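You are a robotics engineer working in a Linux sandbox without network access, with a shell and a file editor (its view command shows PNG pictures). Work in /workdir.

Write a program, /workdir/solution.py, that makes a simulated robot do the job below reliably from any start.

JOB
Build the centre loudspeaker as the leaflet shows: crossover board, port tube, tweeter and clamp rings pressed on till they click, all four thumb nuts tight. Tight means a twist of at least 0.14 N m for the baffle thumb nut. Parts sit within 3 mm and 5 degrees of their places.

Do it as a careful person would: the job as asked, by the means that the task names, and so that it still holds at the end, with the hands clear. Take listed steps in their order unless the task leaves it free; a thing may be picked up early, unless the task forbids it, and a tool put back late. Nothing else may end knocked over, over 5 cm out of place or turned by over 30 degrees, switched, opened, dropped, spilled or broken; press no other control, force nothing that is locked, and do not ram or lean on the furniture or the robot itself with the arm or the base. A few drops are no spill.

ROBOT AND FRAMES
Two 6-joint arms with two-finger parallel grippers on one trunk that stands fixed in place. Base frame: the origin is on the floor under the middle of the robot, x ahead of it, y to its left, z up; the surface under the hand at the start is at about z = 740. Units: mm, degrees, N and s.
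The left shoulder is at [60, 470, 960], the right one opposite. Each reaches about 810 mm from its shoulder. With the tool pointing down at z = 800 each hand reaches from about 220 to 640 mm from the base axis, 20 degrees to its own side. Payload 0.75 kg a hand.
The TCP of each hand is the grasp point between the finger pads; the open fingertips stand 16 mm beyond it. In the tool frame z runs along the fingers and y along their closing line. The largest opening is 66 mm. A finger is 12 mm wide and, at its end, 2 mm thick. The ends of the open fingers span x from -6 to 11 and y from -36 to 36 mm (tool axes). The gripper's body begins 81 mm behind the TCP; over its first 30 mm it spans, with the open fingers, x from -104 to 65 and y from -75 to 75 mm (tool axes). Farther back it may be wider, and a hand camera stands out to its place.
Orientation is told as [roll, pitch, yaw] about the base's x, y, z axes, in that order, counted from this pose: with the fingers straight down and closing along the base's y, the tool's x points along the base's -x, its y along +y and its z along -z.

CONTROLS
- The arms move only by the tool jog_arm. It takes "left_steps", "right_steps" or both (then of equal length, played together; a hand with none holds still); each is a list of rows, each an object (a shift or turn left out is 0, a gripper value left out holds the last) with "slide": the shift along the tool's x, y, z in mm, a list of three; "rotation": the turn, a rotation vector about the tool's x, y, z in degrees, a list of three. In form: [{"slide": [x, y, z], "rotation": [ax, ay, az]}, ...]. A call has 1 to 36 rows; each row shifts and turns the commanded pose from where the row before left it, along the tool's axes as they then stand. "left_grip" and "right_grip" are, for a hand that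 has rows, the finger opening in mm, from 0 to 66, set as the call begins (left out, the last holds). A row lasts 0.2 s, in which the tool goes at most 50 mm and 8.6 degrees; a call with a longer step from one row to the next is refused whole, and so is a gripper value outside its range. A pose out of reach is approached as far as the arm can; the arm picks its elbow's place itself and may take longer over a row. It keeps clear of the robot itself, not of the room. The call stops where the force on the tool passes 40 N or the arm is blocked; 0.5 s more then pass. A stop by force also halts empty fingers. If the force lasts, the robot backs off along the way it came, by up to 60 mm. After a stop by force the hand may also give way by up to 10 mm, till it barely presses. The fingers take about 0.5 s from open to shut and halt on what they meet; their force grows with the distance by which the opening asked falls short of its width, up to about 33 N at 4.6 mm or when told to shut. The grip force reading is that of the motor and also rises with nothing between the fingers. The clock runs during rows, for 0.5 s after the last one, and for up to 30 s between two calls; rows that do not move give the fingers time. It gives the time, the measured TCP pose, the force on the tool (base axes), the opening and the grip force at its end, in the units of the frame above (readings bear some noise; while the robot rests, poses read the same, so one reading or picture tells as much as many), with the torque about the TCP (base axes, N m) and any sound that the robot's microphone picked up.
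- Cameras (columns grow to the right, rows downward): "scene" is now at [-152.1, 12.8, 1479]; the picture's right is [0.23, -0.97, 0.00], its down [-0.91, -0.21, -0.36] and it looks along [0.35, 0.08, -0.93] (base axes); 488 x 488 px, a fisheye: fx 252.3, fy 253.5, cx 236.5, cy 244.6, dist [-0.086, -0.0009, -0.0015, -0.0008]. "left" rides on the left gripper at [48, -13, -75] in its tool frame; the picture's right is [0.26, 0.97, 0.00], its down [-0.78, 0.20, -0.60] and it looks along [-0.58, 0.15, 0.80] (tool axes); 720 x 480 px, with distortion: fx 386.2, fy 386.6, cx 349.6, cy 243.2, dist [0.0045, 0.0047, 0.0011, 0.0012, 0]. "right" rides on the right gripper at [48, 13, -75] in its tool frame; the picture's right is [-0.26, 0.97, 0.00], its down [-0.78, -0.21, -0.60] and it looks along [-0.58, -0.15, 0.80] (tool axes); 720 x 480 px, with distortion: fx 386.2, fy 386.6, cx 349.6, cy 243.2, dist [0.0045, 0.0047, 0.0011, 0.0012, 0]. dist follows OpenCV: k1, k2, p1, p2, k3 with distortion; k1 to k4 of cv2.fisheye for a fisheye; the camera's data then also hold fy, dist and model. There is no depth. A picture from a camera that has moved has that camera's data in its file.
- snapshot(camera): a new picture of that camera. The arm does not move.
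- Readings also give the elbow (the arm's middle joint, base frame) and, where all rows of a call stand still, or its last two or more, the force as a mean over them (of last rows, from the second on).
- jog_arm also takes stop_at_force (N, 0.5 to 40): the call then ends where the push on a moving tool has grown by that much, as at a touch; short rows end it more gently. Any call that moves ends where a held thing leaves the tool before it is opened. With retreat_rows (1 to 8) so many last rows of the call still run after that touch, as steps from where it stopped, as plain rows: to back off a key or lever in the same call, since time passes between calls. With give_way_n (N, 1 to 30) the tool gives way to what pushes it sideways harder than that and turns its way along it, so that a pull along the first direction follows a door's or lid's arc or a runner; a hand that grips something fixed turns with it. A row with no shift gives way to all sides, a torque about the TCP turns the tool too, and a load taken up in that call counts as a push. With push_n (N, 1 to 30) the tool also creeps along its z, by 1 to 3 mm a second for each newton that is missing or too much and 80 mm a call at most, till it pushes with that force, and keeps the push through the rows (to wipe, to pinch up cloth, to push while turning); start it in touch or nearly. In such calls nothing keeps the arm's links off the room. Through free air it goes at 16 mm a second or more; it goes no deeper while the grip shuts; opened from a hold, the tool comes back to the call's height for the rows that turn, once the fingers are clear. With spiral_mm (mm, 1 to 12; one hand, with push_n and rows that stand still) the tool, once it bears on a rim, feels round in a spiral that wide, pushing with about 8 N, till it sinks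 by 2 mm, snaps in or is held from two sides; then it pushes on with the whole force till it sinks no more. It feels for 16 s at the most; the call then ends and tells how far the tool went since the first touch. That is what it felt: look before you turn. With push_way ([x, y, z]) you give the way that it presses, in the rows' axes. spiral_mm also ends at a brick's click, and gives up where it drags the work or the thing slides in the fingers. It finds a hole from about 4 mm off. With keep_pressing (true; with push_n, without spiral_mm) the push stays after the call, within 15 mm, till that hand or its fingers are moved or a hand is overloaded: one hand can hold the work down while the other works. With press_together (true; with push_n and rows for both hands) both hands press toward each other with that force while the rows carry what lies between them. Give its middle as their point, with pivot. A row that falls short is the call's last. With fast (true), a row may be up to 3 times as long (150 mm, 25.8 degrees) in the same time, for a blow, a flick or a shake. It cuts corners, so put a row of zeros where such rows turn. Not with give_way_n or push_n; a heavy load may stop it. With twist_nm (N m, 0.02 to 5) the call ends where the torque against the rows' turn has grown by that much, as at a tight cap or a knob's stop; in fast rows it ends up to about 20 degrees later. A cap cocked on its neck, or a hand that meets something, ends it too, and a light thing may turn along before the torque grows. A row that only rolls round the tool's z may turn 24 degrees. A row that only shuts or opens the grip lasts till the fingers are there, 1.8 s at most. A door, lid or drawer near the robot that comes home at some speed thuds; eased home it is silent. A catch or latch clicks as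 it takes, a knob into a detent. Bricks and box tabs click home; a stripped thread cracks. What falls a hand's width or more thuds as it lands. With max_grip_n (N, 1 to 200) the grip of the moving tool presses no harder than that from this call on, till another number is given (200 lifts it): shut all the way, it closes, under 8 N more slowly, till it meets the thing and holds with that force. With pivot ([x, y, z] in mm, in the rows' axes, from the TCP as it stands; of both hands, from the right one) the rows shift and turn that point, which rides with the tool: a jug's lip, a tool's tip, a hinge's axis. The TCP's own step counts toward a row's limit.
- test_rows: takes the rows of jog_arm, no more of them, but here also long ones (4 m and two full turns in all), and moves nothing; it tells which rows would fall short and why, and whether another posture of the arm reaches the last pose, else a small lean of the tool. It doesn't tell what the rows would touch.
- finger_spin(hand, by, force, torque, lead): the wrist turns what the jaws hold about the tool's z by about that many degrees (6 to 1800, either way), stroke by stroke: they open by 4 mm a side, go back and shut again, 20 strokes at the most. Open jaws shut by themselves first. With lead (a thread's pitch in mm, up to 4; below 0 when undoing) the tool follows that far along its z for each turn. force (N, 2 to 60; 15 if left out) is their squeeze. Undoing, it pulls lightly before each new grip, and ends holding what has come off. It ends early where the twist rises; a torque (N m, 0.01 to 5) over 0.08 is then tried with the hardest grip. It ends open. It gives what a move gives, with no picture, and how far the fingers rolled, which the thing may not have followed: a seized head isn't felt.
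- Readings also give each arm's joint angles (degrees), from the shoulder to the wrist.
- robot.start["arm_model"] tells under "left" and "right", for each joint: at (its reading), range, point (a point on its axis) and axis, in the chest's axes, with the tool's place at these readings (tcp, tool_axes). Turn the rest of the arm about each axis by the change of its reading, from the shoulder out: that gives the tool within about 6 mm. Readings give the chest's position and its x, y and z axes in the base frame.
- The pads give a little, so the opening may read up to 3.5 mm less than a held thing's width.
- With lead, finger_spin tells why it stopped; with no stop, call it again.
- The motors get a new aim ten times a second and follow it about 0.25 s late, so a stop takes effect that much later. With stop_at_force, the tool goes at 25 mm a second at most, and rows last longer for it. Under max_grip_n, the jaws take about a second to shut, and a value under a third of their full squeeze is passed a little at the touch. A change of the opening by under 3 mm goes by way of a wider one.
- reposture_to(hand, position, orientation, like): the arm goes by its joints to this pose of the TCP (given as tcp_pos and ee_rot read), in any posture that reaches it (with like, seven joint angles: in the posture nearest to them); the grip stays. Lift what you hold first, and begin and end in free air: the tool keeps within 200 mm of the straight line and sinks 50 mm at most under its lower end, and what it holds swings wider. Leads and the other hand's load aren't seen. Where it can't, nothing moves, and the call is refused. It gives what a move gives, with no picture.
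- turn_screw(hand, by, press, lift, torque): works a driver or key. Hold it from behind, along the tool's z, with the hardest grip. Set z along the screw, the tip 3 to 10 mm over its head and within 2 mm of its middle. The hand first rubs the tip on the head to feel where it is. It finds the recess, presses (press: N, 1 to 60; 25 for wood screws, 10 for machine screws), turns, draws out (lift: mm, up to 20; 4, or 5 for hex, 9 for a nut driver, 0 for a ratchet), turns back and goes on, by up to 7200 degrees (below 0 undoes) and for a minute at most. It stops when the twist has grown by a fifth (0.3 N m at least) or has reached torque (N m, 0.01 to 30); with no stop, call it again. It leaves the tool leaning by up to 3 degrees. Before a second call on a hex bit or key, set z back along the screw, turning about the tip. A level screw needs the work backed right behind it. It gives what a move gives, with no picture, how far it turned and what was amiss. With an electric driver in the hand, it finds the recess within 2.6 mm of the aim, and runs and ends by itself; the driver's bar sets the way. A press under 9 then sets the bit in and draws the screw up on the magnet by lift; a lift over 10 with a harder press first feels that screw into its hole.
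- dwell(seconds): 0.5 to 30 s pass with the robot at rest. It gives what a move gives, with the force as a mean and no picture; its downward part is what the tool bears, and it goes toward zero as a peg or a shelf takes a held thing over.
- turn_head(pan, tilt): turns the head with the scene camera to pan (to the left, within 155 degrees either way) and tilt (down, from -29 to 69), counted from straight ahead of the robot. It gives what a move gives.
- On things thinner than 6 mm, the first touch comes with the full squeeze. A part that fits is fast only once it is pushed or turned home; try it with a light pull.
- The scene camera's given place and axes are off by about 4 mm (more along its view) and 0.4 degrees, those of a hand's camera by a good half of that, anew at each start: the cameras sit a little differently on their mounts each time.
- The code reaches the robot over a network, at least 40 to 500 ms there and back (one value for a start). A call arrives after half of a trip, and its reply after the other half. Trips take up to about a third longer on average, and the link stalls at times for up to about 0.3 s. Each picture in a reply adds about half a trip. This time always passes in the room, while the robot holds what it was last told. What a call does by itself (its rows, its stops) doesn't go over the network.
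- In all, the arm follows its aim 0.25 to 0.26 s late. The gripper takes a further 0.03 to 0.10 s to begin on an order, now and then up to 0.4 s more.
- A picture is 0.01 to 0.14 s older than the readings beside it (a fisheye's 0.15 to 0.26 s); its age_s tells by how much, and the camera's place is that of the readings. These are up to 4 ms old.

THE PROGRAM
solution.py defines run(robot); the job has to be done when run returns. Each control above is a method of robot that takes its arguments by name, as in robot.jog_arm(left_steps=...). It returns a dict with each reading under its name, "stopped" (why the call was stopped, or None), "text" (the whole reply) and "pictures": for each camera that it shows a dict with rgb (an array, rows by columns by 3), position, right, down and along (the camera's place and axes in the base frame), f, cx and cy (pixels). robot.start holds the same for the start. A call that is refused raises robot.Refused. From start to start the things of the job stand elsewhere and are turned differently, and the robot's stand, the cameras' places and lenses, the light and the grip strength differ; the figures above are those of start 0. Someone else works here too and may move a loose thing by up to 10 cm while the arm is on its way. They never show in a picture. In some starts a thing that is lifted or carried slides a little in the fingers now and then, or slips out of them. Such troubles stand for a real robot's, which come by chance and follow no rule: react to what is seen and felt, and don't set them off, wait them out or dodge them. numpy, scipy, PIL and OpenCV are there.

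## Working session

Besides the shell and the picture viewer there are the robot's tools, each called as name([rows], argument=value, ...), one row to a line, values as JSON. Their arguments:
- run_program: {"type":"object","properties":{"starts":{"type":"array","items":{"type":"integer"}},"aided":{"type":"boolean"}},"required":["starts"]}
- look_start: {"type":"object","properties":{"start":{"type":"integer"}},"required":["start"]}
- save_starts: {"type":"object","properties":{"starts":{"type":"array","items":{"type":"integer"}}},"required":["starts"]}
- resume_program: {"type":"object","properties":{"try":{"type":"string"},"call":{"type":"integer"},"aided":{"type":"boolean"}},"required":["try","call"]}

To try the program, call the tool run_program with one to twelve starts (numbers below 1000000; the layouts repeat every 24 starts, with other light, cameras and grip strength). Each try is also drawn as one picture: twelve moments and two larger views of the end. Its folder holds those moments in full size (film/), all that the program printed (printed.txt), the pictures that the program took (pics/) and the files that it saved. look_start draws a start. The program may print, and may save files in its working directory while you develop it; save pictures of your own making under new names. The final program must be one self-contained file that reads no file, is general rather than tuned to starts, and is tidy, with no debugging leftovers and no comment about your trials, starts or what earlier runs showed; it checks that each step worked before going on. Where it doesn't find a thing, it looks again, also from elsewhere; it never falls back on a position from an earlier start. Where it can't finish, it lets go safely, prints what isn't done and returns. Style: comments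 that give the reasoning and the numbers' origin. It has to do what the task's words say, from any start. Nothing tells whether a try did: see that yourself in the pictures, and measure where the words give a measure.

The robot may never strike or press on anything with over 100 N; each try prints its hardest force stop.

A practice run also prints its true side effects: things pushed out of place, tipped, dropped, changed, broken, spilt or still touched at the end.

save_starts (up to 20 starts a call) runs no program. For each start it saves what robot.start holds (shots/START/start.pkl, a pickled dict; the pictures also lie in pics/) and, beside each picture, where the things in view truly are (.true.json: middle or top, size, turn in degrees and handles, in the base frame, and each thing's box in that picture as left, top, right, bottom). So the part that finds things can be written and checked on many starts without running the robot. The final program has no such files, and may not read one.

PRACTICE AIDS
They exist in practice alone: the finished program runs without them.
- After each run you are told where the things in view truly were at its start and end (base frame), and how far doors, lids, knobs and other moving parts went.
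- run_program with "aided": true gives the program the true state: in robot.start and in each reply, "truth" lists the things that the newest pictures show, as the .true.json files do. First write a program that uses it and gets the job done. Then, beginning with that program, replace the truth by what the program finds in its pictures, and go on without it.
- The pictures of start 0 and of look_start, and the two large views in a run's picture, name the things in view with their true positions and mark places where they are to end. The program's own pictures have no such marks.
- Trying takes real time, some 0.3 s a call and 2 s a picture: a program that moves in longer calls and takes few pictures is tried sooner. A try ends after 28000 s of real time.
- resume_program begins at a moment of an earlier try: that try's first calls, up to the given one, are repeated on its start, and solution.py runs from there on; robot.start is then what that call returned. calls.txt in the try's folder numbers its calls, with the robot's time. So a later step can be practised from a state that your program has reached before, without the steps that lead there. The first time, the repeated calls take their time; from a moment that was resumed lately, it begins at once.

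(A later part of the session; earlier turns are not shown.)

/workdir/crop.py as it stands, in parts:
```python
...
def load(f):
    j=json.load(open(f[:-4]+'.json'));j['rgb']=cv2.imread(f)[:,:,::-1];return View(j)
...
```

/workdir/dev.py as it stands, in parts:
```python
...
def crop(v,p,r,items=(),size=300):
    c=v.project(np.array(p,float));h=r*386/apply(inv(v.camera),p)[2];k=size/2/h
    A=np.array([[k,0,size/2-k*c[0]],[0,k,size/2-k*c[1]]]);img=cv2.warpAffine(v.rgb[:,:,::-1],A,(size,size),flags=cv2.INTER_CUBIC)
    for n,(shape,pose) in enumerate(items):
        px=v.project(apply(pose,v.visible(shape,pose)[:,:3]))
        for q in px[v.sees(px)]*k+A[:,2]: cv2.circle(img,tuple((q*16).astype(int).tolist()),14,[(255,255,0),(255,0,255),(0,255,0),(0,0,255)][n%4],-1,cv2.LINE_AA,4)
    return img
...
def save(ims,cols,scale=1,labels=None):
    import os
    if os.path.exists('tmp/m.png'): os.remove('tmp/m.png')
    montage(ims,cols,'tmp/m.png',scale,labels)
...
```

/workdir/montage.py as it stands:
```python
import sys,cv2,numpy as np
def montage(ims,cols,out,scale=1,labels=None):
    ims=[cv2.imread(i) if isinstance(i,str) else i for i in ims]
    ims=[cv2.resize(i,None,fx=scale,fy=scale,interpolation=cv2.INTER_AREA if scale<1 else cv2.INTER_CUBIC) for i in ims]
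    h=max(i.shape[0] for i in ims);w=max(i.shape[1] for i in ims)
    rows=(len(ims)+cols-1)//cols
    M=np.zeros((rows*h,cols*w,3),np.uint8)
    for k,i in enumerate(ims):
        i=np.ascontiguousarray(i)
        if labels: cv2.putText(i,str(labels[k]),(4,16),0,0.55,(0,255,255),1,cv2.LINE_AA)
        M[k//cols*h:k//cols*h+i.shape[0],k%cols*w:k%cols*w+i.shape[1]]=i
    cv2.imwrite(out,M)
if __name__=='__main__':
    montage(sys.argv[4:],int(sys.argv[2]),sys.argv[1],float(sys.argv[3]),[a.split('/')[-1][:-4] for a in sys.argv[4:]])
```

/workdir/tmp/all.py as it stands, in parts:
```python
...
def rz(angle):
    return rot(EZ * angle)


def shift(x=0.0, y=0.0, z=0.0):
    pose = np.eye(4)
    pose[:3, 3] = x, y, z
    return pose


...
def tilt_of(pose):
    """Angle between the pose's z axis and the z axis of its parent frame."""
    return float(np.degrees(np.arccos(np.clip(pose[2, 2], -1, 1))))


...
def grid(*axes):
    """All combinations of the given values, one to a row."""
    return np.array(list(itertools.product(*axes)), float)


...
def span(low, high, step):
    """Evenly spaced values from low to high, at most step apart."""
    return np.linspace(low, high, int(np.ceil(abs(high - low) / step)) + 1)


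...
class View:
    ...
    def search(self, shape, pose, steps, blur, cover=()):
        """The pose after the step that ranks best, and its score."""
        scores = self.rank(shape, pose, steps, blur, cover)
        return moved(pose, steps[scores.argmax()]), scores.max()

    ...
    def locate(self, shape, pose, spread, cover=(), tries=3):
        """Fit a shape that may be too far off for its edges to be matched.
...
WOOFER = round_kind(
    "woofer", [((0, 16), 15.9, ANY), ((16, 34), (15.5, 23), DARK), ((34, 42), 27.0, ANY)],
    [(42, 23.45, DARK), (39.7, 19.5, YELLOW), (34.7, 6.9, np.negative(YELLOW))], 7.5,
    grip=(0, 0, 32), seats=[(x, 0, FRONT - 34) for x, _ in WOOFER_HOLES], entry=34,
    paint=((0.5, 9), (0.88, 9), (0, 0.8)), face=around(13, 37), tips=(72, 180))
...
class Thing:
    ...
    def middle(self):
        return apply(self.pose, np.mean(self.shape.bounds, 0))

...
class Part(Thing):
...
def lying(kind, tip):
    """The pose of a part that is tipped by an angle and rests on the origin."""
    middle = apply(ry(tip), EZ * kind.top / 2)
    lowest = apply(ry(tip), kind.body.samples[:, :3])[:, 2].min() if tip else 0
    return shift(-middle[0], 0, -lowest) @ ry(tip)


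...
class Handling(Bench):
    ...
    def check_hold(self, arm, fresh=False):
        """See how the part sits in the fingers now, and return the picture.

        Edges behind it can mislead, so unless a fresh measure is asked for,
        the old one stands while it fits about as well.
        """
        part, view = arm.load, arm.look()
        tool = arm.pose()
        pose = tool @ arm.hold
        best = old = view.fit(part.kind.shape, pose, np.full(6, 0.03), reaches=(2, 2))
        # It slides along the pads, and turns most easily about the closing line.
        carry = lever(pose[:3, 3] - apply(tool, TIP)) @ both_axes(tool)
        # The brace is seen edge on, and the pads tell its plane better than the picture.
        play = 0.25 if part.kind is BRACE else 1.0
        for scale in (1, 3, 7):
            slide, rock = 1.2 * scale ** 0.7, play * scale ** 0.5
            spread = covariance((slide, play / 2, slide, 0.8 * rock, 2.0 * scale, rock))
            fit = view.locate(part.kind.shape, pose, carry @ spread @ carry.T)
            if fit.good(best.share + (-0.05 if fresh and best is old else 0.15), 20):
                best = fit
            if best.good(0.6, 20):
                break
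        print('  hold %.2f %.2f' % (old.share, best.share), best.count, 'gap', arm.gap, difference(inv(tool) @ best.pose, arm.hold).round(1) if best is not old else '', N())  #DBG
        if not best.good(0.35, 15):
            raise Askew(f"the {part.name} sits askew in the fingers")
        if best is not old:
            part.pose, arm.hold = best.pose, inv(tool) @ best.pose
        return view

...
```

```bash
cd /workdir && cat crop.py dev.py raw.py; ls runs 2>/dev/null | tail -30; ls
```

```text
"""crop.py out RUN x y z from to [RUN ...]: crops round a point from the nearest pictures"""
import sys,glob,json,cv2,numpy as np
from dev import *
num=lambda f:int(f.split('/')[-1].split('_')[0])
def load(f):
    j=json.load(open(f[:-4]+'.json'));j['rgb']=cv2.imread(f)[:,:,::-1];return View(j)
if __name__=='__main__':
    rows=[];A=sys.argv[1:]
    for k in range(0,len(A),6):
        run=A[k];p=np.array(A[k+1:k+4],float);C=[]
        for f in glob.glob(f'runs/{run}/pics/*.png'):
            if 'scene' in f or not int(A[k+4])<=num(f)<=int(A[k+5]): continue
            v=load(f);px=v.project(p);d=norm(v.camera[:3,3]-p)
            if (px>40).all() and (px<v.size-40).all() and apply(inv(v.camera),p)[2]>0 and (px[1]<130 or 230<px[0]<480): C.append((d,f,px))
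        T=[]
        for d,f,px in sorted(sorted(C,key=lambda c:c[0])[:10],key=lambda c:num(c[1])):
            s=int(386*130/d);im=cv2.resize(cv2.getRectSubPix(cv2.imread(f),(s,s),tuple(px)),(280,280),interpolation=cv2.INTER_CUBIC)
            cv2.putText(im,'%d d%d'%(num(f),d),(3,15),0,.55,(0,255,255),1);T.append(im)
        T+=[np.zeros((280,280,3),np.uint8)]*(10-len(T));rows+=[np.hstack(T[:5]),np.hstack(T[5:])]
    cv2.imwrite('tmp/m.png',np.vstack(rows))
import glob,pickle,sys,time,json
_src=''.join(open(f).read() for f in sorted(glob.glob('/workdir/src/[a-y]_*.py')))
N=lambda:0
open('/workdir/tmp/all.py','w').write(_src)
exec(compile(_src,'/workdir/tmp/all.py','exec'))
np.set_printoptions(suppress=True,linewidth=200,precision=2)
from montage import montage
def loadlog(run,tag=None):
    L=pickle.load(open(f'/workdir/runs/{run}/log.pkl','rb'))
    return [(i,r) for i,r in enumerate(L) if 'tag' in r and (tag is None or r['tag'] in tag.split(','))]
def darkmask(v):
    d=(v.smooth.max(2)<75).astype(np.uint8)
    d=cv2.morphologyEx(d,cv2.MORPH_OPEN,np.ones((7,7)))
    n,lab,st,_=cv2.connectedComponentsWithStats(d)
    m=np.isin(lab,[i for i in range(1,n) if st[i,4]>15000])
    v.free=cv2.dilate(m.astype(np.uint8),np.ones((11,11)))==0
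def draw(v,items,img=None,k=1):
    img=cv2.resize(v.rgb[:,:,::-1],None,fx=k,fy=k,interpolation=cv2.INTER_CUBIC) if img is None else img
    for n,(shape,pose) in enumerate(items):
        rows=v.visible(shape,pose)
        px=v.project(apply(pose,rows[:,:3]))
        for p in px[v.sees(px)]: cv2.circle(img,tuple((((p+.5)*k-.5)*16).astype(int).tolist()),14,[(255,255,0),(255,0,255),(0,255,0),(0,0,255)][n%4],-1,cv2.LINE_AA,4)
    return img
def truecab(T):
    t=[t for t in T if 'cabinet' in t['name']][0]
    return flat_pose(*t['centre'][:2],740,t['yaw'])@shift(6,0,0)
def bundle(make,dims,views,poses,free=None,rounds=(4,3,2,2),spread=(20,20,20,10,10,10),each=None):
    """fit the dims of a shape and its pose in each view"""
    free=free or list(dims); dims=dict(dims); poses=list(poses); pri=list(poses)
    for reach in rounds:
        sh=make(**dims); alt=[make(**{**dims,k:dims[k]+0.001}) for k in free]
        H=np.eye(len(free))*0.05;b=np.zeros(len(free));sq=[]
        for i,v in enumerate(views):
            poses[i]=v.fit(sh,poses[i],spread,reaches=(reach,reach),prior=pri[i]).pose;P=poses[i]
            eye=apply(inv(P),v.camera[:3,3])
            def allrows(s):
                h=s.hides; s.hides=lambda p,e:np.zeros(len(p),bool); r=s.edges(eye); s.hides=h; return r
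            rows=allrows(sh); keep=~sh.hides(rows[:,:3],eye)
            px,n=v.outline(rows,P); keep&=v.sees(px)
            if keep.sum()<20: continue
            off,w=v.match(px[keep],n[keep],rows[keep,9:12],reach); sq+=list(off[w>.2]); w=w/(1+(off/(0.4*reach))**2)
            A=[]
            for a in alt:
                r2=allrows(a)
                A.append(((v.project(apply(P,r2[:,:3]))-px)*n).sum(1)[keep]/0.001 if len(r2)==len(rows) else np.zeros(keep.sum()))
            A=np.array(A).T
            B=np.array([((v.project(apply(moved(P,e*0.01),rows[:,:3]))-px)*n).sum(1)[keep]/0.01 for e in np.eye(6)]).T
            Bi=np.linalg.inv(B.T@(B*w[:,None])+np.diag(1/np.square(spread)));AB=A.T@(B*w[:,None])
            H+=A.T@(A*w[:,None])-AB@Bi@AB.T;b+=A.T@(w*off)-AB@Bi@(B.T@(w*off)+difference(pri[i],P)/np.square(spread))
        d=np.linalg.solve(H,b)
        for k,x in zip(free,d): dims[k]+=float(x)
    print(' '.join('%s=%.2f(%.2f)'%(k,dims[k],s) for k,s in zip(free,np.sqrt(np.diag(np.linalg.inv(H))))),'median px %.2f'%np.median(np.abs(sq)))
    return dims,poses
def scatter(x,y,c=None,title='',w=280,h=280):
    im=np.full((h,w,3),255,np.uint8);x0,x1,y0,y1=x.min(),x.max()+1e-9,y.min(),y.max()+1e-9
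    f=lambda a,b:(int(10+(a-x0)/(x1-x0)*(w-20)),int(h-16-(b-y0)/(y1-y0)*(h-36)))
    cv2.line(im,f(0,y0),f(0,y1),(200,200,200));cv2.line(im,f(x0,0),f(x1,0),(200,200,200))
    cols=np.random.RandomState(3).randint(0,220,(40,3)).tolist();cols[:2]=[(255,0,0),(0,0,255)]
    for a,b,k in zip(x,y,np.zeros(len(x)) if c is None else c): cv2.circle(im,f(a,b),1,cols[int(k)],-1)
    cv2.putText(im,title+' y %.2f..%.2f'%(y0,y1),(4,12),0,.4,(0,0,0));cv2.putText(im,'x %.2f..%.2f'%(x0,x1),(4,h-3),0,.4,(0,0,0));cv2.rectangle(im,(0,0),(w,h),0)
    return im
def getview(o):
    v=View(o['pic']);v.camera=o['camera'];v.free=clear_of_fingers(v,o['mount'],o['gap']);v.side=o['side'];return v
def tpose(t): return flat_pose(*t['centre'][:2],t['foot_top_z'][0],t['yaw'])
def crop(v,p,r,items=(),size=300):
    c=v.project(np.array(p,float));h=r*386/apply(inv(v.camera),p)[2];k=size/2/h
    A=np.array([[k,0,size/2-k*c[0]],[0,k,size/2-k*c[1]]]);img=cv2.warpAffine(v.rgb[:,:,::-1],A,(size,size),flags=cv2.INTER_CUBIC)
    for n,(shape,pose) in enumerate(items):
        px=v.project(apply(pose,v.visible(shape,pose)[:,:3]))
        for q in px[v.sees(px)]*k+A[:,2]: cv2.circle(img,tuple((q*16).astype(int).tolist()),14,[(255,255,0),(255,0,255),(0,255,0),(0,0,255)][n%4],-1,cv2.LINE_AA,4)
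    return img
def closeups(name,tilt=None):
    out=[]
    for o in pickle.load(open('/workdir/tmp/close.pkl','rb')):
        if name in o['t']['name'] and (tilt is None or bool(o['t']['tilt'])==tilt):
            o['pic']['rgb']=cv2.imread('/workdir/'+o['file'])[:,:,::-1].copy();v=getview(o);v.st=o['st'];out.append((v,o['t']))
    return out
from replay import loadrun
def runview(L,n):
    o=[o for o in L['looks'] if o['n']==n][0];p=dict(L['log'][n][2]['pictures'][o['side']]);p['rgb']=cv2.imread(p['file'])[:,:,::-1].copy();v=getview({**o,'pic':p});v.n=n;return v
def save(ims,cols,scale=1,labels=None):
    import os
    if os.path.exists('tmp/m.png'): os.remove('tmp/m.png')
    montage(ims,cols,'tmp/m.png',scale,labels)
import io
class _U(pickle.Unpickler):
    def persistent_load(s,k): return None if k=='ROBOT' else np.zeros((480,720,3),np.uint8) if k=='_BLANK' else globals()[k]
def state(L,name): return _U(io.BytesIO([c for c in L['check'] if name in (c[0],c[1])][0][2])).load()
"""raw.py RUN cols scale n... : montage of raw pictures"""
import sys,glob,cv2,numpy as np
run,cols,sc=sys.argv[1],int(sys.argv[2]),float(sys.argv[3]);T=[]
for n in sys.argv[4:]:
    im=cv2.imread(glob.glob(f'runs/{run}/pics/{int(n):03d}_*.png')[0]);im=cv2.resize(im,(int(720*sc),int(480*sc)),interpolation=cv2.INTER_AREA)
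    cv2.putText(im,n,(3,15),0,.55,(0,255,255),1);T.append(im)
T+=[T[0]*0]*(-len(T)%cols)
cv2.imwrite('tmp/m.png',np.vstack([np.hstack(T[i:i+cols]) for i in range(0,len(T),cols)]))
035_start90
035_start91
035_start92
035_start93
035_start94
035_start95
036_start100
036_start101
036_start102
036_start103
036_start104
036_start107
036_start109
036_start110
036_start115
036_start117
036_start85
036_start96
037_start132
037_start133
037_start134
037_start135
037_start136
037_start137
037_start138
037_start139
037_start140
037_start141
037_start142
037_start143
at.sh
bak
base0.py
build.py
ck.py
crop.py
dev.py
e1.py
e10.py
e11.py
e2.py
e3.py
e4.py
e5.py
e6.py
e7.py
e8.py
e9.py
ed.py
endm.py
exp1.py
exp2.py
exp3.py
exp4.py
exp5.py
exp6.py
exp7.py
exp8.py
exp9.py
expF.py
expG.py
expH.py
harness.py
inm.py
kinsim.py
last.sh
lg.sh
lint.py
montage.py
mv.py
pics
pr.py
raw.py
replay.py
runs
s2.sh
shots
show.py
showlog.py
solution.py
src
start0
sum.sh
t1.py
t10.py
t11.py
t12.py
t13.py
t14.py
t15.py
t16.py
t16b.py
t17.py
t18.py
t19.py
t2.py
t20.py
t21.py
t22.py
t23.py
t23b.py
t24.py
t25.py
t26.py
t27.py
t28.py
t29.py
t3.py
t30.py
t31.py
t32.py
t33.py
t34.py
t35.py
t36.py
t37.py
t38.py
t39.py
t4.py
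t40.py
t41.py
t42.py
t43.py
t44.py
t45.py
t46.py
t47.py
t48.py
t49.py
t5.py
t50.py
t51.py
t52.py
t53.py
t54.py
t55.py
t56.py
t57.py
t58.py
t59.py
t6.py
t60.py
t61.py
t62.py
t63.py
t64.py
t65.py
t66.py
t67.py
t68.py
t69.py
t7.py
t70.py
t71.py
t72.py
t73.py
t74.py
t75.py
t76.py
t77.py
t78.py
t79.py
t8.py
t80.py
t81.py
t9.py
tmp
tol.py
tr.py
```

```bash
cd /workdir && cat src/n_job.py src/o_steps.py src/z_run.py; cat runs/037_start136/printed.txt; cat runs/037_start143/printed.txt
```

```text
# ----------------------------------------------------------------------------
# Fitting the parts.
# ----------------------------------------------------------------------------

# Where to try for a hole, in turn. The parts have about 1 mm of play.
PROBES = [(0, 0, 0)] * 2 + around(1.2, 0, 90) + around(2.2, 0)
THREAD = 6.0  # how far above its seat a nut meets the thread, whose pitch is 1 mm


def drop(kind):
    """How far a part goes into the baffle by itself, the fingertips staying over it."""
    tips = kind.seats[0][2, 3] + kind.grip[2]
    return FRONT + 3 - tips if kind in (TWEETER, TUBE, WOOFER) else 0.0


class Fitting(Workplace):
    def leaves(self, part, seat):
        """The grasps that can bring a part to a seat."""
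        # The fingers thicken upward, so next to a wall a pad must go in aslant.
        # Its low edge then comes down 3.5 mm short of the rib on that side.
        slants = (10, -10, 13, -13, 16, -16, 19, -19) if part.kind is PAD else (0,)
        spared = drop(part.kind)
        for slant in slants:
            pose = self.cabinet.pose @ seat @ motion(
                np.r_[-2 * np.sign(slant), 0, abs(slant) / 3 + spared, 0, slant, 0], 3.3 * EZ)
            found = grasps(self.arms, part, pose, ROOM_TO_LEAVE, LEANS[:7])
            if found:
                break
        return {key: grasp._replace(tool=shift(z=-spared) @ grasp.tool)
                for key, grasp in found.items()}

    def choose(self, kind, seat):
        """A part for a seat, and the grasps to take it and to leave it there.

        Parts that no one hand can both take and leave are first moved.
        """
        for attempt in range(9):
            parts = self.world.loose(kind)
            if not parts:
                self.find_parts()
                parts = self.world.loose(kind)
            if not parts:
                raise Stuck(f"a {kind.name} is nowhere to be seen")
            parts = list(filter(self.in_cabinet, parts)) or parts
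            leaves = self.leaves(parts[0], seat)
            if not leaves:
                raise Stuck(f"no hand reaches the place of the {kind.name}")
            # A hand at the end of its reach cannot make good a slip, so such
            # grasps are kept for when moving the part has not helped.
            best = min(leaves.values(), key=lambda grasp: grasp.cost)
            leaves = {key: grasp for key, grasp in leaves.items()
                      if grasp.cost < best.cost + 5 + attempt ** 2}

            def pair(part, pose):
                return best_pair(grasps(self.arms, part, pose, ROOM_TO_TAKE, LEANS[:7]), leaves)

            def within_reach(part, pose):
                return grasps({leave.arm for leave in leaves.values()}, part, pose, ROOM_TO_TAKE)

            pairs = [(part, pair(part, part.pose)) for part in parts if part.upright]
            pairs = [(part, *both) for part, both in pairs if both]
            if pairs:
                return min(pairs, key=lambda found: found[1].cost + found[2].cost)
            wish = near(best.arm.side)
            parts.sort(key=lambda part: tilt_of(part.pose) + wish(part.middle[None])[0])
            remedies = (lambda part: self.move_aside(part, wish, functools.partial(pair, part)),
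                        lambda part: not within_reach(part, part.pose) and self.move_aside(
                            part, wish, functools.partial(within_reach, part)),
                        self.unblock, lambda part: self.move_aside(part, wish),
                        self.rake, self.fetch)
            if not any(remedy(part) for remedy in remedies for part in parts) and attempt > 3:
                break
        raise Stuck(f"no hand gets the {kind.name} to its place")

    def over(self, arm, seat, height=0.0):
        """The tool's pose that holds its load at a height over a seat."""
        return shift(z=height) @ self.cabinet.pose @ seat @ inv(arm.hold)

    def offset(self, arm, seat):
        """The step from a seat to the load, in the cabinet's axes."""
        return difference(inv(self.cabinet.pose) @ arm.pose() @ arm.hold, seat)

    def look_at_both(self, arm, seat, fresh=False):
        """Measure the load and the cabinet, and see that they can be brought together."""
        part = arm.load
        self.find_cabinet(self.check_hold(arm, fresh))
        tool = self.over(arm, seat, 7)
        if (not arm.reaches(tool, 10)
                or self.world.clearance(arm.points(tool, arm.gap), (part,)) < -2):
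            raise Trouble(f"the {part.name} has turned too far in the fingers")

    def stage(self, arm, seat):
        """Bring the load over the cabinet, and measure how it is held."""
        kind = arm.load.kind
        height = max(kind.entry + 22, STUD_TOP + 15 - seat[2, 3])
        # A little toward the camera, the dark hole is not behind the part's end.
        arm.travel(arm.raised(self.over(arm, seat, height) @ shift(15 * (kind is TUBE)), 0))
        self.look_at_both(arm, seat, fresh=True)

    def line_up(self, arm, seat):
        """Bring the load to just over the rim of its seat."""
        entry = arm.load.kind.entry
        arm.glide(self.over(arm, seat, entry + 9), 5)
        self.look_at_both(arm, seat)
        for height in (6, 4, 3, 2.5, 2.5):
            arm.glide(self.over(arm, seat, entry + height))
            if height < 5 and norm(self.offset(arm, seat)[:2]) < 0.7:
                break
        print('  over', height, self.offset(arm, seat).round(1))  #DBG

    def lower(self, arm, seat, height):
        """Let the load down toward a height over its seat; how much higher it stays."""
        arm.glide(self.over(arm, seat, height), 3, push=0, rest=1)
        print('  lower', round(height, 1), self.offset(arm, seat).round(1), arm.force.round(), N())  #DBG
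        return self.offset(arm, seat)[2] - height

    def descend(self, arm, seat):
        """Let the load down through the rim; False if it catches on the way."""
        kind = arm.load.kind
        rest = THREAD - 0.5 if kind is NUT else drop(kind)
        if kind in (BOARD, RING):
            # These have least play, and sit firmly enough to be rubbed round.
            self.lower(arm, seat, kind.entry - 6)
            if self.offset(arm, seat)[2] > 0.6 * kind.entry and not arm.clicked:
                arm.jog([], rest=2, push_n=7, spiral_mm=3,
                        push_way=list(-forward(arm.side, arm.joints)[2, :3]))
                arm.relax()
                print('  feel', self.offset(arm, seat).round(1), arm.force.round(), N())  #DBG
            return arm.clicked or self.offset(arm, seat)[2] < 0.6 * kind.entry
        # The first steps are short, lest a part that has caught turn in the fingers.
        # Later on, rubbing alone holds it back by up to 4 mm.
        for depth, lag in ((7, 3.5), (13, 3.5), (27, 7), (42, 7), (57, 7)):
            height = kind.entry - depth
            if height > rest + 5 and self.lower(arm, seat, height) > lag:
                return False
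        self.lower(arm, seat, rest - 1.5)
        if kind is NUT and self.offset(arm, seat)[2] < rest + 3:
            # It might as well have tipped and gone down beside the stud.
            self.look_at_both(arm, seat)
            print('  on stud', self.offset(arm, seat).round(1))  #DBG
            if norm(self.offset(arm, seat)[:2]) > 4.5 or tilt_of(arm.load.pose) > 10:
                return False
        return arm.clicked or self.offset(arm, seat)[2] < rest + 3

    def touch(self, arm, part, gap, turn=0):
        """Set the fingertips on a part's top; how much higher it is than believed."""
        top = apply(part.pose, (*part.kind.grip[:2], part.kind.top))
        tool = levelled(part.pose) @ inv(arm.hold)
        tool = rz(turn * np.sign(arm.roll_left(-1) - arm.roll_left())) @ tool
        lowest = min(BLADE[:2, 0], key=lambda corner: tool[2, :3] @ corner)
        point = TIP + (lowest - TIP) * min((180 - tilt_of(tool)) / 10, 1)
        tool = shift(*top - apply(tool, point)) @ tool
        if norm(arm.miss(tool)[:2]) > 45:
            self.use(arm).travel(arm.backed(tool, 80))
        arm.glide(shift(z=20) @ tool, grip=gap)
        arm.creep(tool, (9, 5, 3))
        arm.glide(shift(z=-3) @ tool, 2, push=0, rest=1)
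        print('  touch', (-arm.miss(tool)[:3]).round(1), arm.force.round(), N())  #DBG
        return -arm.miss(tool)[2]

    def bed_in(self, arm, pad, aim, gap):
        """Push a pad that was let go aslant up to its rib, till it feels flat."""
        tool = self.over(arm, aim, 0.5)
        way = np.sign(aim[0, 2]) * self.cabinet.pose[:3, 0]
        for beyond in np.add((4.5, 7, 10), (gap - PAD.width) / 2):
            arm.glide(tool, 6)
            arm.creep(tool, (beyond - 2, beyond, beyond, 0), way)
            arm.glide(arm.backed(tool, 35), 6)
            # A pad that still lies on a rib is 5 mm higher under one finger.
            high = self.touch(arm, pad, 22) > 2
            arm.glide(arm.backed(tool, 35), 6)
            arm.glide(arm.backed(tool, 80), grip=gap)
            if not high:
                return
        raise Trouble("the felt pad does not lie flat")

    def press(self, arm, most):
        """Press straight down, ever harder, until it has clicked."""
        if not arm.clicked:
            for force in span(4, most, 4):
                reply = arm.follow([arm.joints], push=force, rest=2)
                print('  press', force, apply(inv(self.cabinet.pose) @ arm.pose(), TIP).round(1), arm.force.round(), arm.gap)  #DBG
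                if arm.clicked or reply["stopped"]:
                    break
            arm.follow([arm.joints], push=0)
        return arm.clicked

    def press_home(self, arm, part):
        """Press on the top of a part that lies in its seat until it clicks."""
        for turn in (0, 25, -25):
            self.touch(arm, part, 2 * part.kind.crown - 2, turn)
            self.press(arm, 18)
            arm.glide(arm.backed(arm.pose(), 35), 6)
            if arm.clicked:
                return
        raise Trouble(f"the {part.name} does not click")

    def inspect(self, arm, part, seat, proud=0.0):
        """See that a part that was let go lies in its seat, or up to proud above."""
        def views():
            yield arm.look()
            yield from self.look_closely(apply(part.pose, EZ * kind.top), min(kind.size, 90), 3)

        kind, best = part.kind, Fit(part.pose)
        part.seat, part.pose = None, self.cabinet.pose @ seat
        arm.grip(OPEN)
        for view in views():
            self.find_cabinet(view)
            part.pose = self.cabinet.pose @ seat
            for spread in ((1, 1.5, 1), (1.5, 5, 4), (5, 3, 3)):
                fit = view.locate(kind.shape, part.pose, leeway(kind, seat, *spread),
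                                  self.world.cover(part, *self.world.things * (kind is BAFFLE)))
                miss = difference(inv(self.cabinet.pose) @ fit.pose, seat)
                print('  seen %.2f' % fit.share, fit.count, miss.round(1), N())  #DBG
                # The task allows 3 mm and 5 degrees, and a seat leaves less play than
                # that. So a part that has missed it shows by lying high or aslant.
                if (fit.good(max(best.share - 0.05, 0.66), 12) and miss[2] < 2.2 + proud
                        and norm(miss[3:]) < 3.5 + proud and norm(miss[:2]) < 5):
                    part.pose = fit.pose if miss[2] > 2.2 else part.pose
                    return
                best = fit if fit.good(best.share, 12) else best
        if best.good(0.66, 12):
            part.pose = best.pose
            raise Trouble(f"the {part.name} did not go all the way in")
        if not (kind.crown and arm.clicked):  # the click is proof enough
            raise Lost(part, "is not to be seen in its place")

    def insert(self, kind, seat):
        """Take a part of a kind and put it into a seat; returns the part."""
        part, take, leave = self.choose(kind, seat)
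        arm = self.use(take.arm)
        aim = inv(self.cabinet.pose) @ leave.tool @ inv(take.tool) @ part.pose
        if kind is BAFFLE:
            # Once it is in the hand, it hides the cabinet from that hand.
            arm.travel(arm.raised(leave.tool, 60), grip=OPEN)
            self.find_cabinet(arm.look())
        self.pick(part, take)
        self.world.tried.append(leave.tool)
        arm.clicked = False
        for n, aside in enumerate(PROBES):
            if n % 4 == 0:
                self.stage(arm, aim)
            self.line_up(arm, shift(*aside) @ aim)
            if self.descend(arm, shift(*aside) @ aim):
                break
            arm.glide(shift(z=kind.entry + 4 - self.offset(arm, aim)[2]) @ arm.pose(), 4)
        else:
            raise Trouble(f"the {kind.name} does not go in")
        seat = seat @ rz(heading(aim[:, 1]) - 90)
        self.let_go(arm, leave.gap,
                    0 if kind is PAD else max(45, STUD_TOP + 5 - seat[2, 3] - kind.grip[2]))
        part.pose = self.cabinet.pose @ seat
        if kind is PAD:
            self.bed_in(arm, part, aim, leave.gap)
        if kind.crown and not arm.clicked:
            self.inspect(arm, part, shift(z=0.7) @ seat, proud=8)
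            self.press_home(arm, part)
        if kind is NUT:
            seat = shift(z=THREAD) @ seat
        self.inspect(arm, part, seat)
        part.seat = seat
        return part


# ----------------------------------------------------------------------------
# Running the nuts down and tightening them.
# ----------------------------------------------------------------------------

ROUND_NUT = NUT.width + 12  # an opening with which the fingers turn clear of a nut


def tight(twists):
    """Whether some readings prove the 0.14 N m asked for.

    The wrist's friction adds up to 0.05 to each, and noise 0.04 to a few.
    """
    return sum(np.greater(twists, 0.23)) >= 2 or sum(np.greater(twists, 0.19)) >= 8


def slack(nut):
    """How far a nut on its stud still is from the baffle."""
    return max(nut.seat[2, 3] - FRONT, 0.0)


def free_run(nut):
    """By how many degrees a nut can surely be turned before it meets the baffle.

    Its height is seen to within a turn; its count of turns can only be too high.
    """
    return 360 * max(THREAD - 0.4 - nut.turns, slack(nut) - 1)


class Job(Fitting):
    def at_nut(self, arm, nut, height):
        """The upright tool, rolled as it is, its tips at a height over the baffle."""
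        return (flat_pose(*apply(self.cabinet.pose, (*nut.seat[:2, 3], FRONT + height)),
                          heading((arm.pose() @ DOWN)[:, 0])) @ DOWN @ shift(*-TIP))

    def find_nut(self, arm, nut):
        """See how high a nut is on its stud, and correct the cabinet's place by it."""
        view = arm.look()
        aside = 0.3 if self.find_cabinet(view) else 1.5
        for scale in (1, 3):
            fit = view.locate(NUT.shape, nut.pose,
                              leeway(NUT, nut.pose, scale * aside, scale / 2))
            miss = difference(fit.pose, nut.pose)
            print('  nut %.2f' % fit.share, fit.count, round(slack(nut), 1), miss[:3].round(1), N())  #DBG
            if fit.good(0.55, 15):
                nut.seat = shift(z=miss[2]) @ nut.seat
                self.move_cabinet(shift(*miss[:2]) @ self.cabinet.pose)
                return True
        return False

    def roll_back(self, arm, nut, angle, height):
        """Open the fingers, turn them back for a new stroke and set them round a nut."""
        arm.grip(ROUND_NUT)
        # The hand sinks a little as it rolls; its tips must not sweep the baffle.
        if arm.miss(self.at_nut(arm, nut, 4))[2] > 0:
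            arm.glide(self.at_nut(arm, nut, 9))
        arm.roll(-angle)
        if not self.find_nut(arm, nut):
            raise Lost(self.cabinet, "has slid away")
        if norm(arm.miss(self.at_nut(arm, nut, 0))[:2]) > 6:
            raise Trouble("the thumb nut is not between the fingers")
        tool = self.at_nut(arm, nut, height + 0.7 * slack(nut))
        for _ in range(3):
            if norm(arm.miss(tool)[:2]) > 0.9 or abs(arm.miss(tool)[2]) > 1.7:
                arm.glide(tool)

    def spin(self, arm, nut):
        """Give a free nut up to a turn.

        It must stop short of the baffle: pads that slip round a nut walk it
        out of the fingers, and the whole cabinet with it.
        """
        self.roll_back(arm, nut, arm.roll_left(-1), 6)
        # A squeeze of about 6 N turns a free nut, and lets it sink in the fingers.
        arm.grip(NUT.width - 2)
        room = arm.roll_left()
        arm.roll(np.clip(free_run(nut), 0, room), twist_nm=0.08)
        turns = (room - arm.roll_left()) / 360
        nut.turns += turns
        nut.seat = shift(z=-min(turns, slack(nut))) @ nut.seat
        self.move_cabinet(self.cabinet.pose)

    def tighten(self, arm, nut):
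        """Turn a nut on with the full grip, feeling the twist after each step."""
        self.roll_back(arm, nut, 200 * (arm.roll_left() < 100), 3.5)
        arm.grip(0)
        left, step = min(arm.roll_left(), 190), 7
        while left > 0 and not tight(nut.twists) and arm.gap > NUT.width - 3:
            arm.roll(step)
            nut.twists.append(arm.twist)
            left, step = left - step, 7
            # A weak grip rides over the knurl every 30 degrees. Short steps
            # catch the peaks of the twist; after two, it takes a new hold.
            if arm.twist > 0.13:
                left, step = min(left, 60), 3
        print('  twists', np.round(nut.twists[-24:], 2), arm.gap, N(), len(nut.twists))  #DBG
        arm.grip(ROUND_NUT)

    def screw_down(self, nut):
        """Run a nut down its stud and make it tight."""
        place = apply(nut.pose, EZ * 36)
        arm = self.use(self.arms[distances(place).argmin()])
        yaw = heading(place - shoulder(arm.side)) + self.dice.uniform(-90, 90) * (nut.turns > 0)
        arm.travel(flat_pose(*place, yaw) @ DOWN @ shift(z=-TIP[2]), grip=OPEN)
        if not self.find_nut(arm, nut):
            if nut.turns > 0:
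                raise Lost(self.cabinet, "has slid away")
            seat = nut.seat
            self.inspect(arm, nut, seat, proud=THREAD)
            nut.seat = seat
            raise Trouble("the thumb nut is hard to make out")
        arm.glide(self.at_nut(arm, nut, 24))
        for stroke in range(30):
            if free_run(nut) > 50 and stroke < 12 and nut.turns < THREAD + 3:
                self.spin(arm, nut)
            else:
                self.tighten(arm, nut)
            if tight(nut.twists):
                arm.glide(arm.backed(arm.pose(), 40), 6)
                arm.grip(OPEN)
                if self.find_nut(arm, nut) and slack(nut) < 2:
                    return
                nut.twists = []
                break
        raise Trouble("a thumb nut does not get tight")

    def fit(self, kind, seat):
        """Carry out one step of the leaflet, or go on with it."""
        self.keep_station()
        begun = [part for part in self.world.fitted(kind)
                 if norm((part.seat - seat)[:2, 3]) < 1]
        part = begun[0] if begun else self.insert(kind, seat)
        if kind is NUT:
            self.screw_down(part)


# ----------------------------------------------------------------------------
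# The whole job.
# ----------------------------------------------------------------------------


def persist(job, step, *arguments, tries=9):
    """Carry out a step, putting right what goes wrong and trying again."""
    trouble, job.world.tried = None, []
    for _ in range(tries):
        try:
            if isinstance(trouble, Lost):
                job.find_again(trouble.part)
            job.free_hands()
            return step(*arguments)
        except Trouble as error:
            trouble = error
            print(f"Trying again: {trouble}.")
            print('  at', N())  #DBG
    raise Stuck(trouble)


def prepare(job):
    """Get to know the bench, and set the cabinet within reach."""
    for step in (job.calibrate, job.find_parts, job.draw_near):
        persist(job, step)
        checkpoint(job, step.__name__);step == job.find_parts and report(job)  #DBG


def build(job, steps):
    """Work through a list of steps, striking off each one that is done."""
    while steps:
        kind = steps[0][0];print('STEP', kind.name, N())  #DBG
        persist(job, job.fit, *steps[0])
        del steps[0]
        rel(job, kind.name.split()[-1] if kind is not BAFFLE else 'front');checkpoint(job, kind.name.split()[-1] + str(len(job.world.fitted(kind))))  #DBG


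def run(robot):
    job = Job(robot)
    steps = [(kind, seat) for kind in KINDS for seat in kind.seats]
    try:
        prepare(job)
        build(job, steps)
        print("The loudspeaker is built.")
    except (Stuck, robot.Refused) as error:
        print(f"Stopped: {error}. Not done: {', '.join(kind.name for kind, _ in steps)}.")
    with contextlib.suppress(Trouble, robot.Refused):
        job.free_hands()
    with contextlib.suppress(Trouble, robot.Refused):
        job.use(None)
Trying again: the woofer has been moved.
Trying again: the thumb nut has been moved.
Stopped: a woofer is nowhere to be seen. Not done: woofer, clamp ring, clamp ring.
Trying again: the woofer slipped out of the fingers.
Stopped: a woofer is nowhere to be seen. Not done: woofer, clamp ring, clamp ring.
```

```bash
cd /workdir && export OMP_NUM_THREADS=1 && python3 crop.py 037_start136 487 -217 769 1200 1800 037_start143 450 -171 771 1400 1700
```

```text
(no output)
```

View /workdir/tmp/m.png

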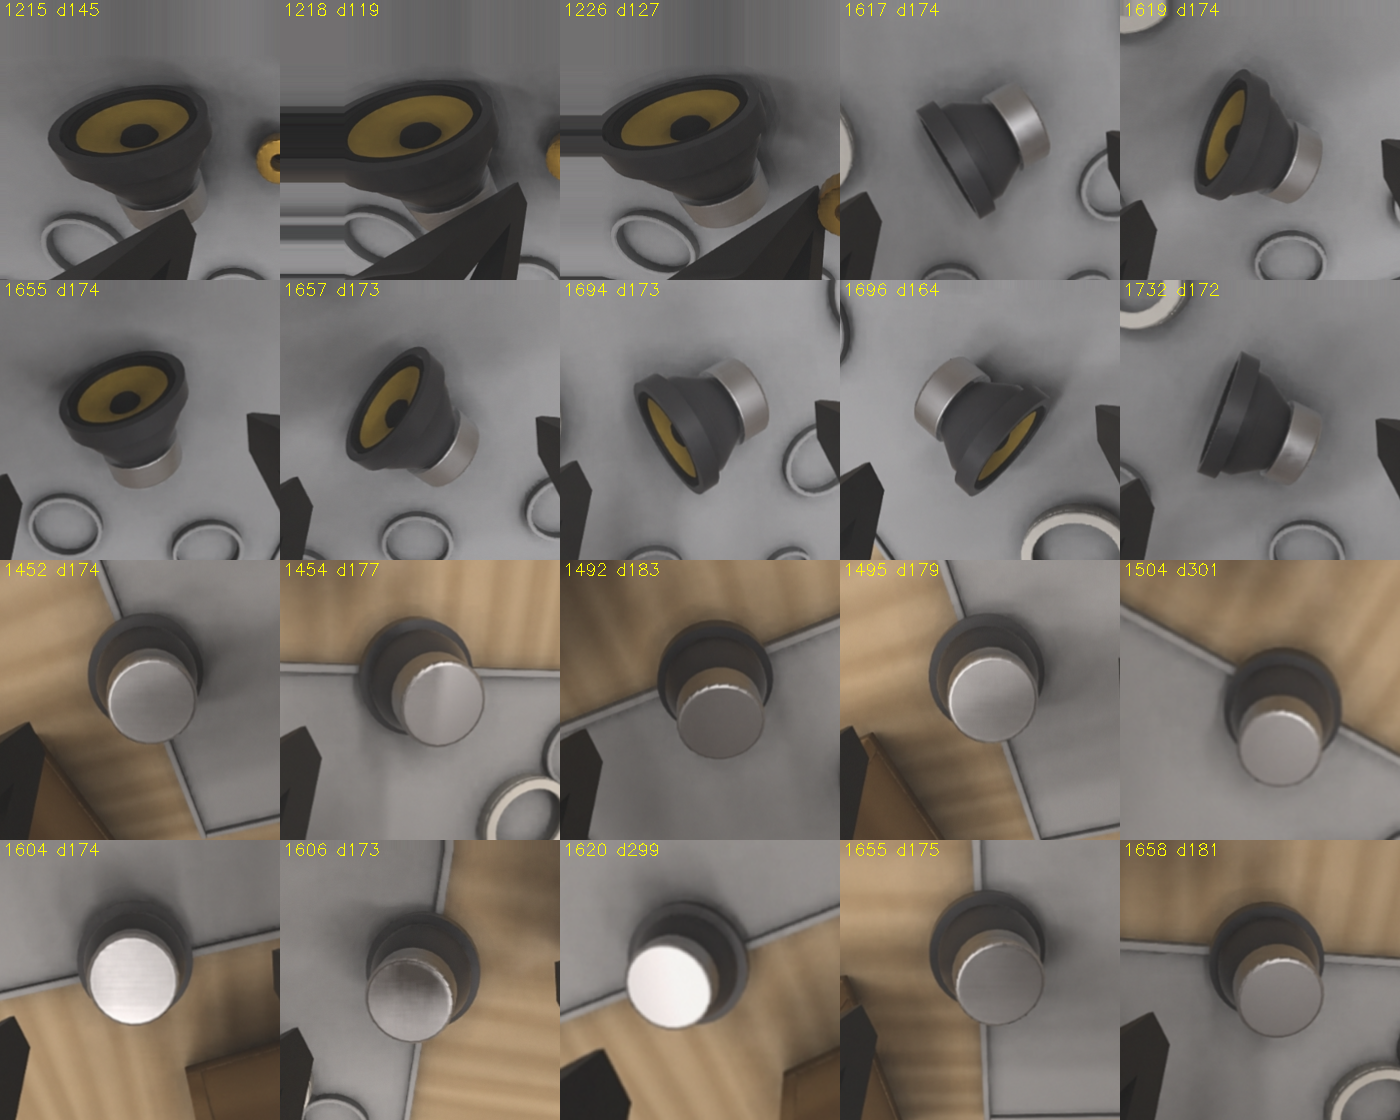

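```bash
cd /workdir && export OMP_NUM_THREADS=1 && cat > t82.py <<'EOF'
from crop import *
import glob
def views(run,ns): return [load(glob.glob(f'runs/{run}/pics/{n}_*.png')[0]) for n in ns]
A=views('037_start136',(1617,1619,1655,1657,1694,1696,1732))
B=views('037_start143',(1452,1454,1492,1495,1604,1606,1655,1658))
def best(v,p,tip,shape,spread,z=746):
    out=[]
    steps=np.c_[grid(span(-28,28,2),span(-28,28,2)),np.zeros((29*29,4))]
    for yaw in range(0,360 if tip%180 else 1,15):
        P=shift(p[0],p[1],z)@rz(yaw)@lying(WOOFER,tip)
        out.append(v.search(shape,P,steps,1.3))
    out.sort(key=lambda o:-o[1])
    return max((v.locate(shape,P,spread) for P,_ in out[:3]),key=lambda f:f.share)
if __name__=='__main__':
    ims=[];R={}
    for name,V,p,tip in (('A',A,(487,-217,769),72),('B',B,(450,-171,771),180)):
        for v in V:
            f0=best(v,p,tip,WOOFER.shape,(2.5,2.5,.7,.2,.2,5))
            f=best(v,p,tip,WOOFER.shape,(3,3,5,6,6,5))
            print(name,'%.2f %.2f'%(f0.share,f.share),f.count,f.tried,round(tilt_of(f.pose)),Part(WOOFER,f.pose).middle.round())
            ims.append(crop(v,Part(WOOFER,f.pose).middle,45,[(WOOFER.shape,f.pose)],360));R.setdefault(name,[]).append(f.pose)
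    pickle.dump(R,open('tmp/wp.pkl','wb'))
    save(ims,4)
EOF
python3 t82.py
```

```text
A 0.32 0.49 183 372 76 [ 491. -217.  772.]
A 0.36 0.52 195 373 75 [ 492. -219.  769.]
A 0.49 0.60 219 368 75 [ 491. -218.  770.]
A 0.41 0.55 203 372 75 [ 492. -218.  769.]
A 0.37 0.53 196 371 76 [ 489. -214.  772.]
A 0.35 0.52 194 371 75 [ 487. -214.  767.]
A 0.32 0.51 189 373 76 [ 492. -219.  770.]
B 0.41 0.51 118 230 169 [ 460. -178.  780.]
B 0.46 0.62 143 230 174 [ 451. -166.  776.]
B 0.34 0.54 126 232 177 [ 458. -171.  774.]
B 0.41 0.60 131 218 176 [ 457. -178.  780.]
B 0.37 0.56 126 226 175 [ 451. -181.  780.]
B 0.37 0.56 125 225 178 [ 448. -173.  780.]
B 0.36 0.48 111 229 172 [ 461. -175.  780.]
B 0.43 0.64 147 230 175 [ 455. -168.  776.]
```

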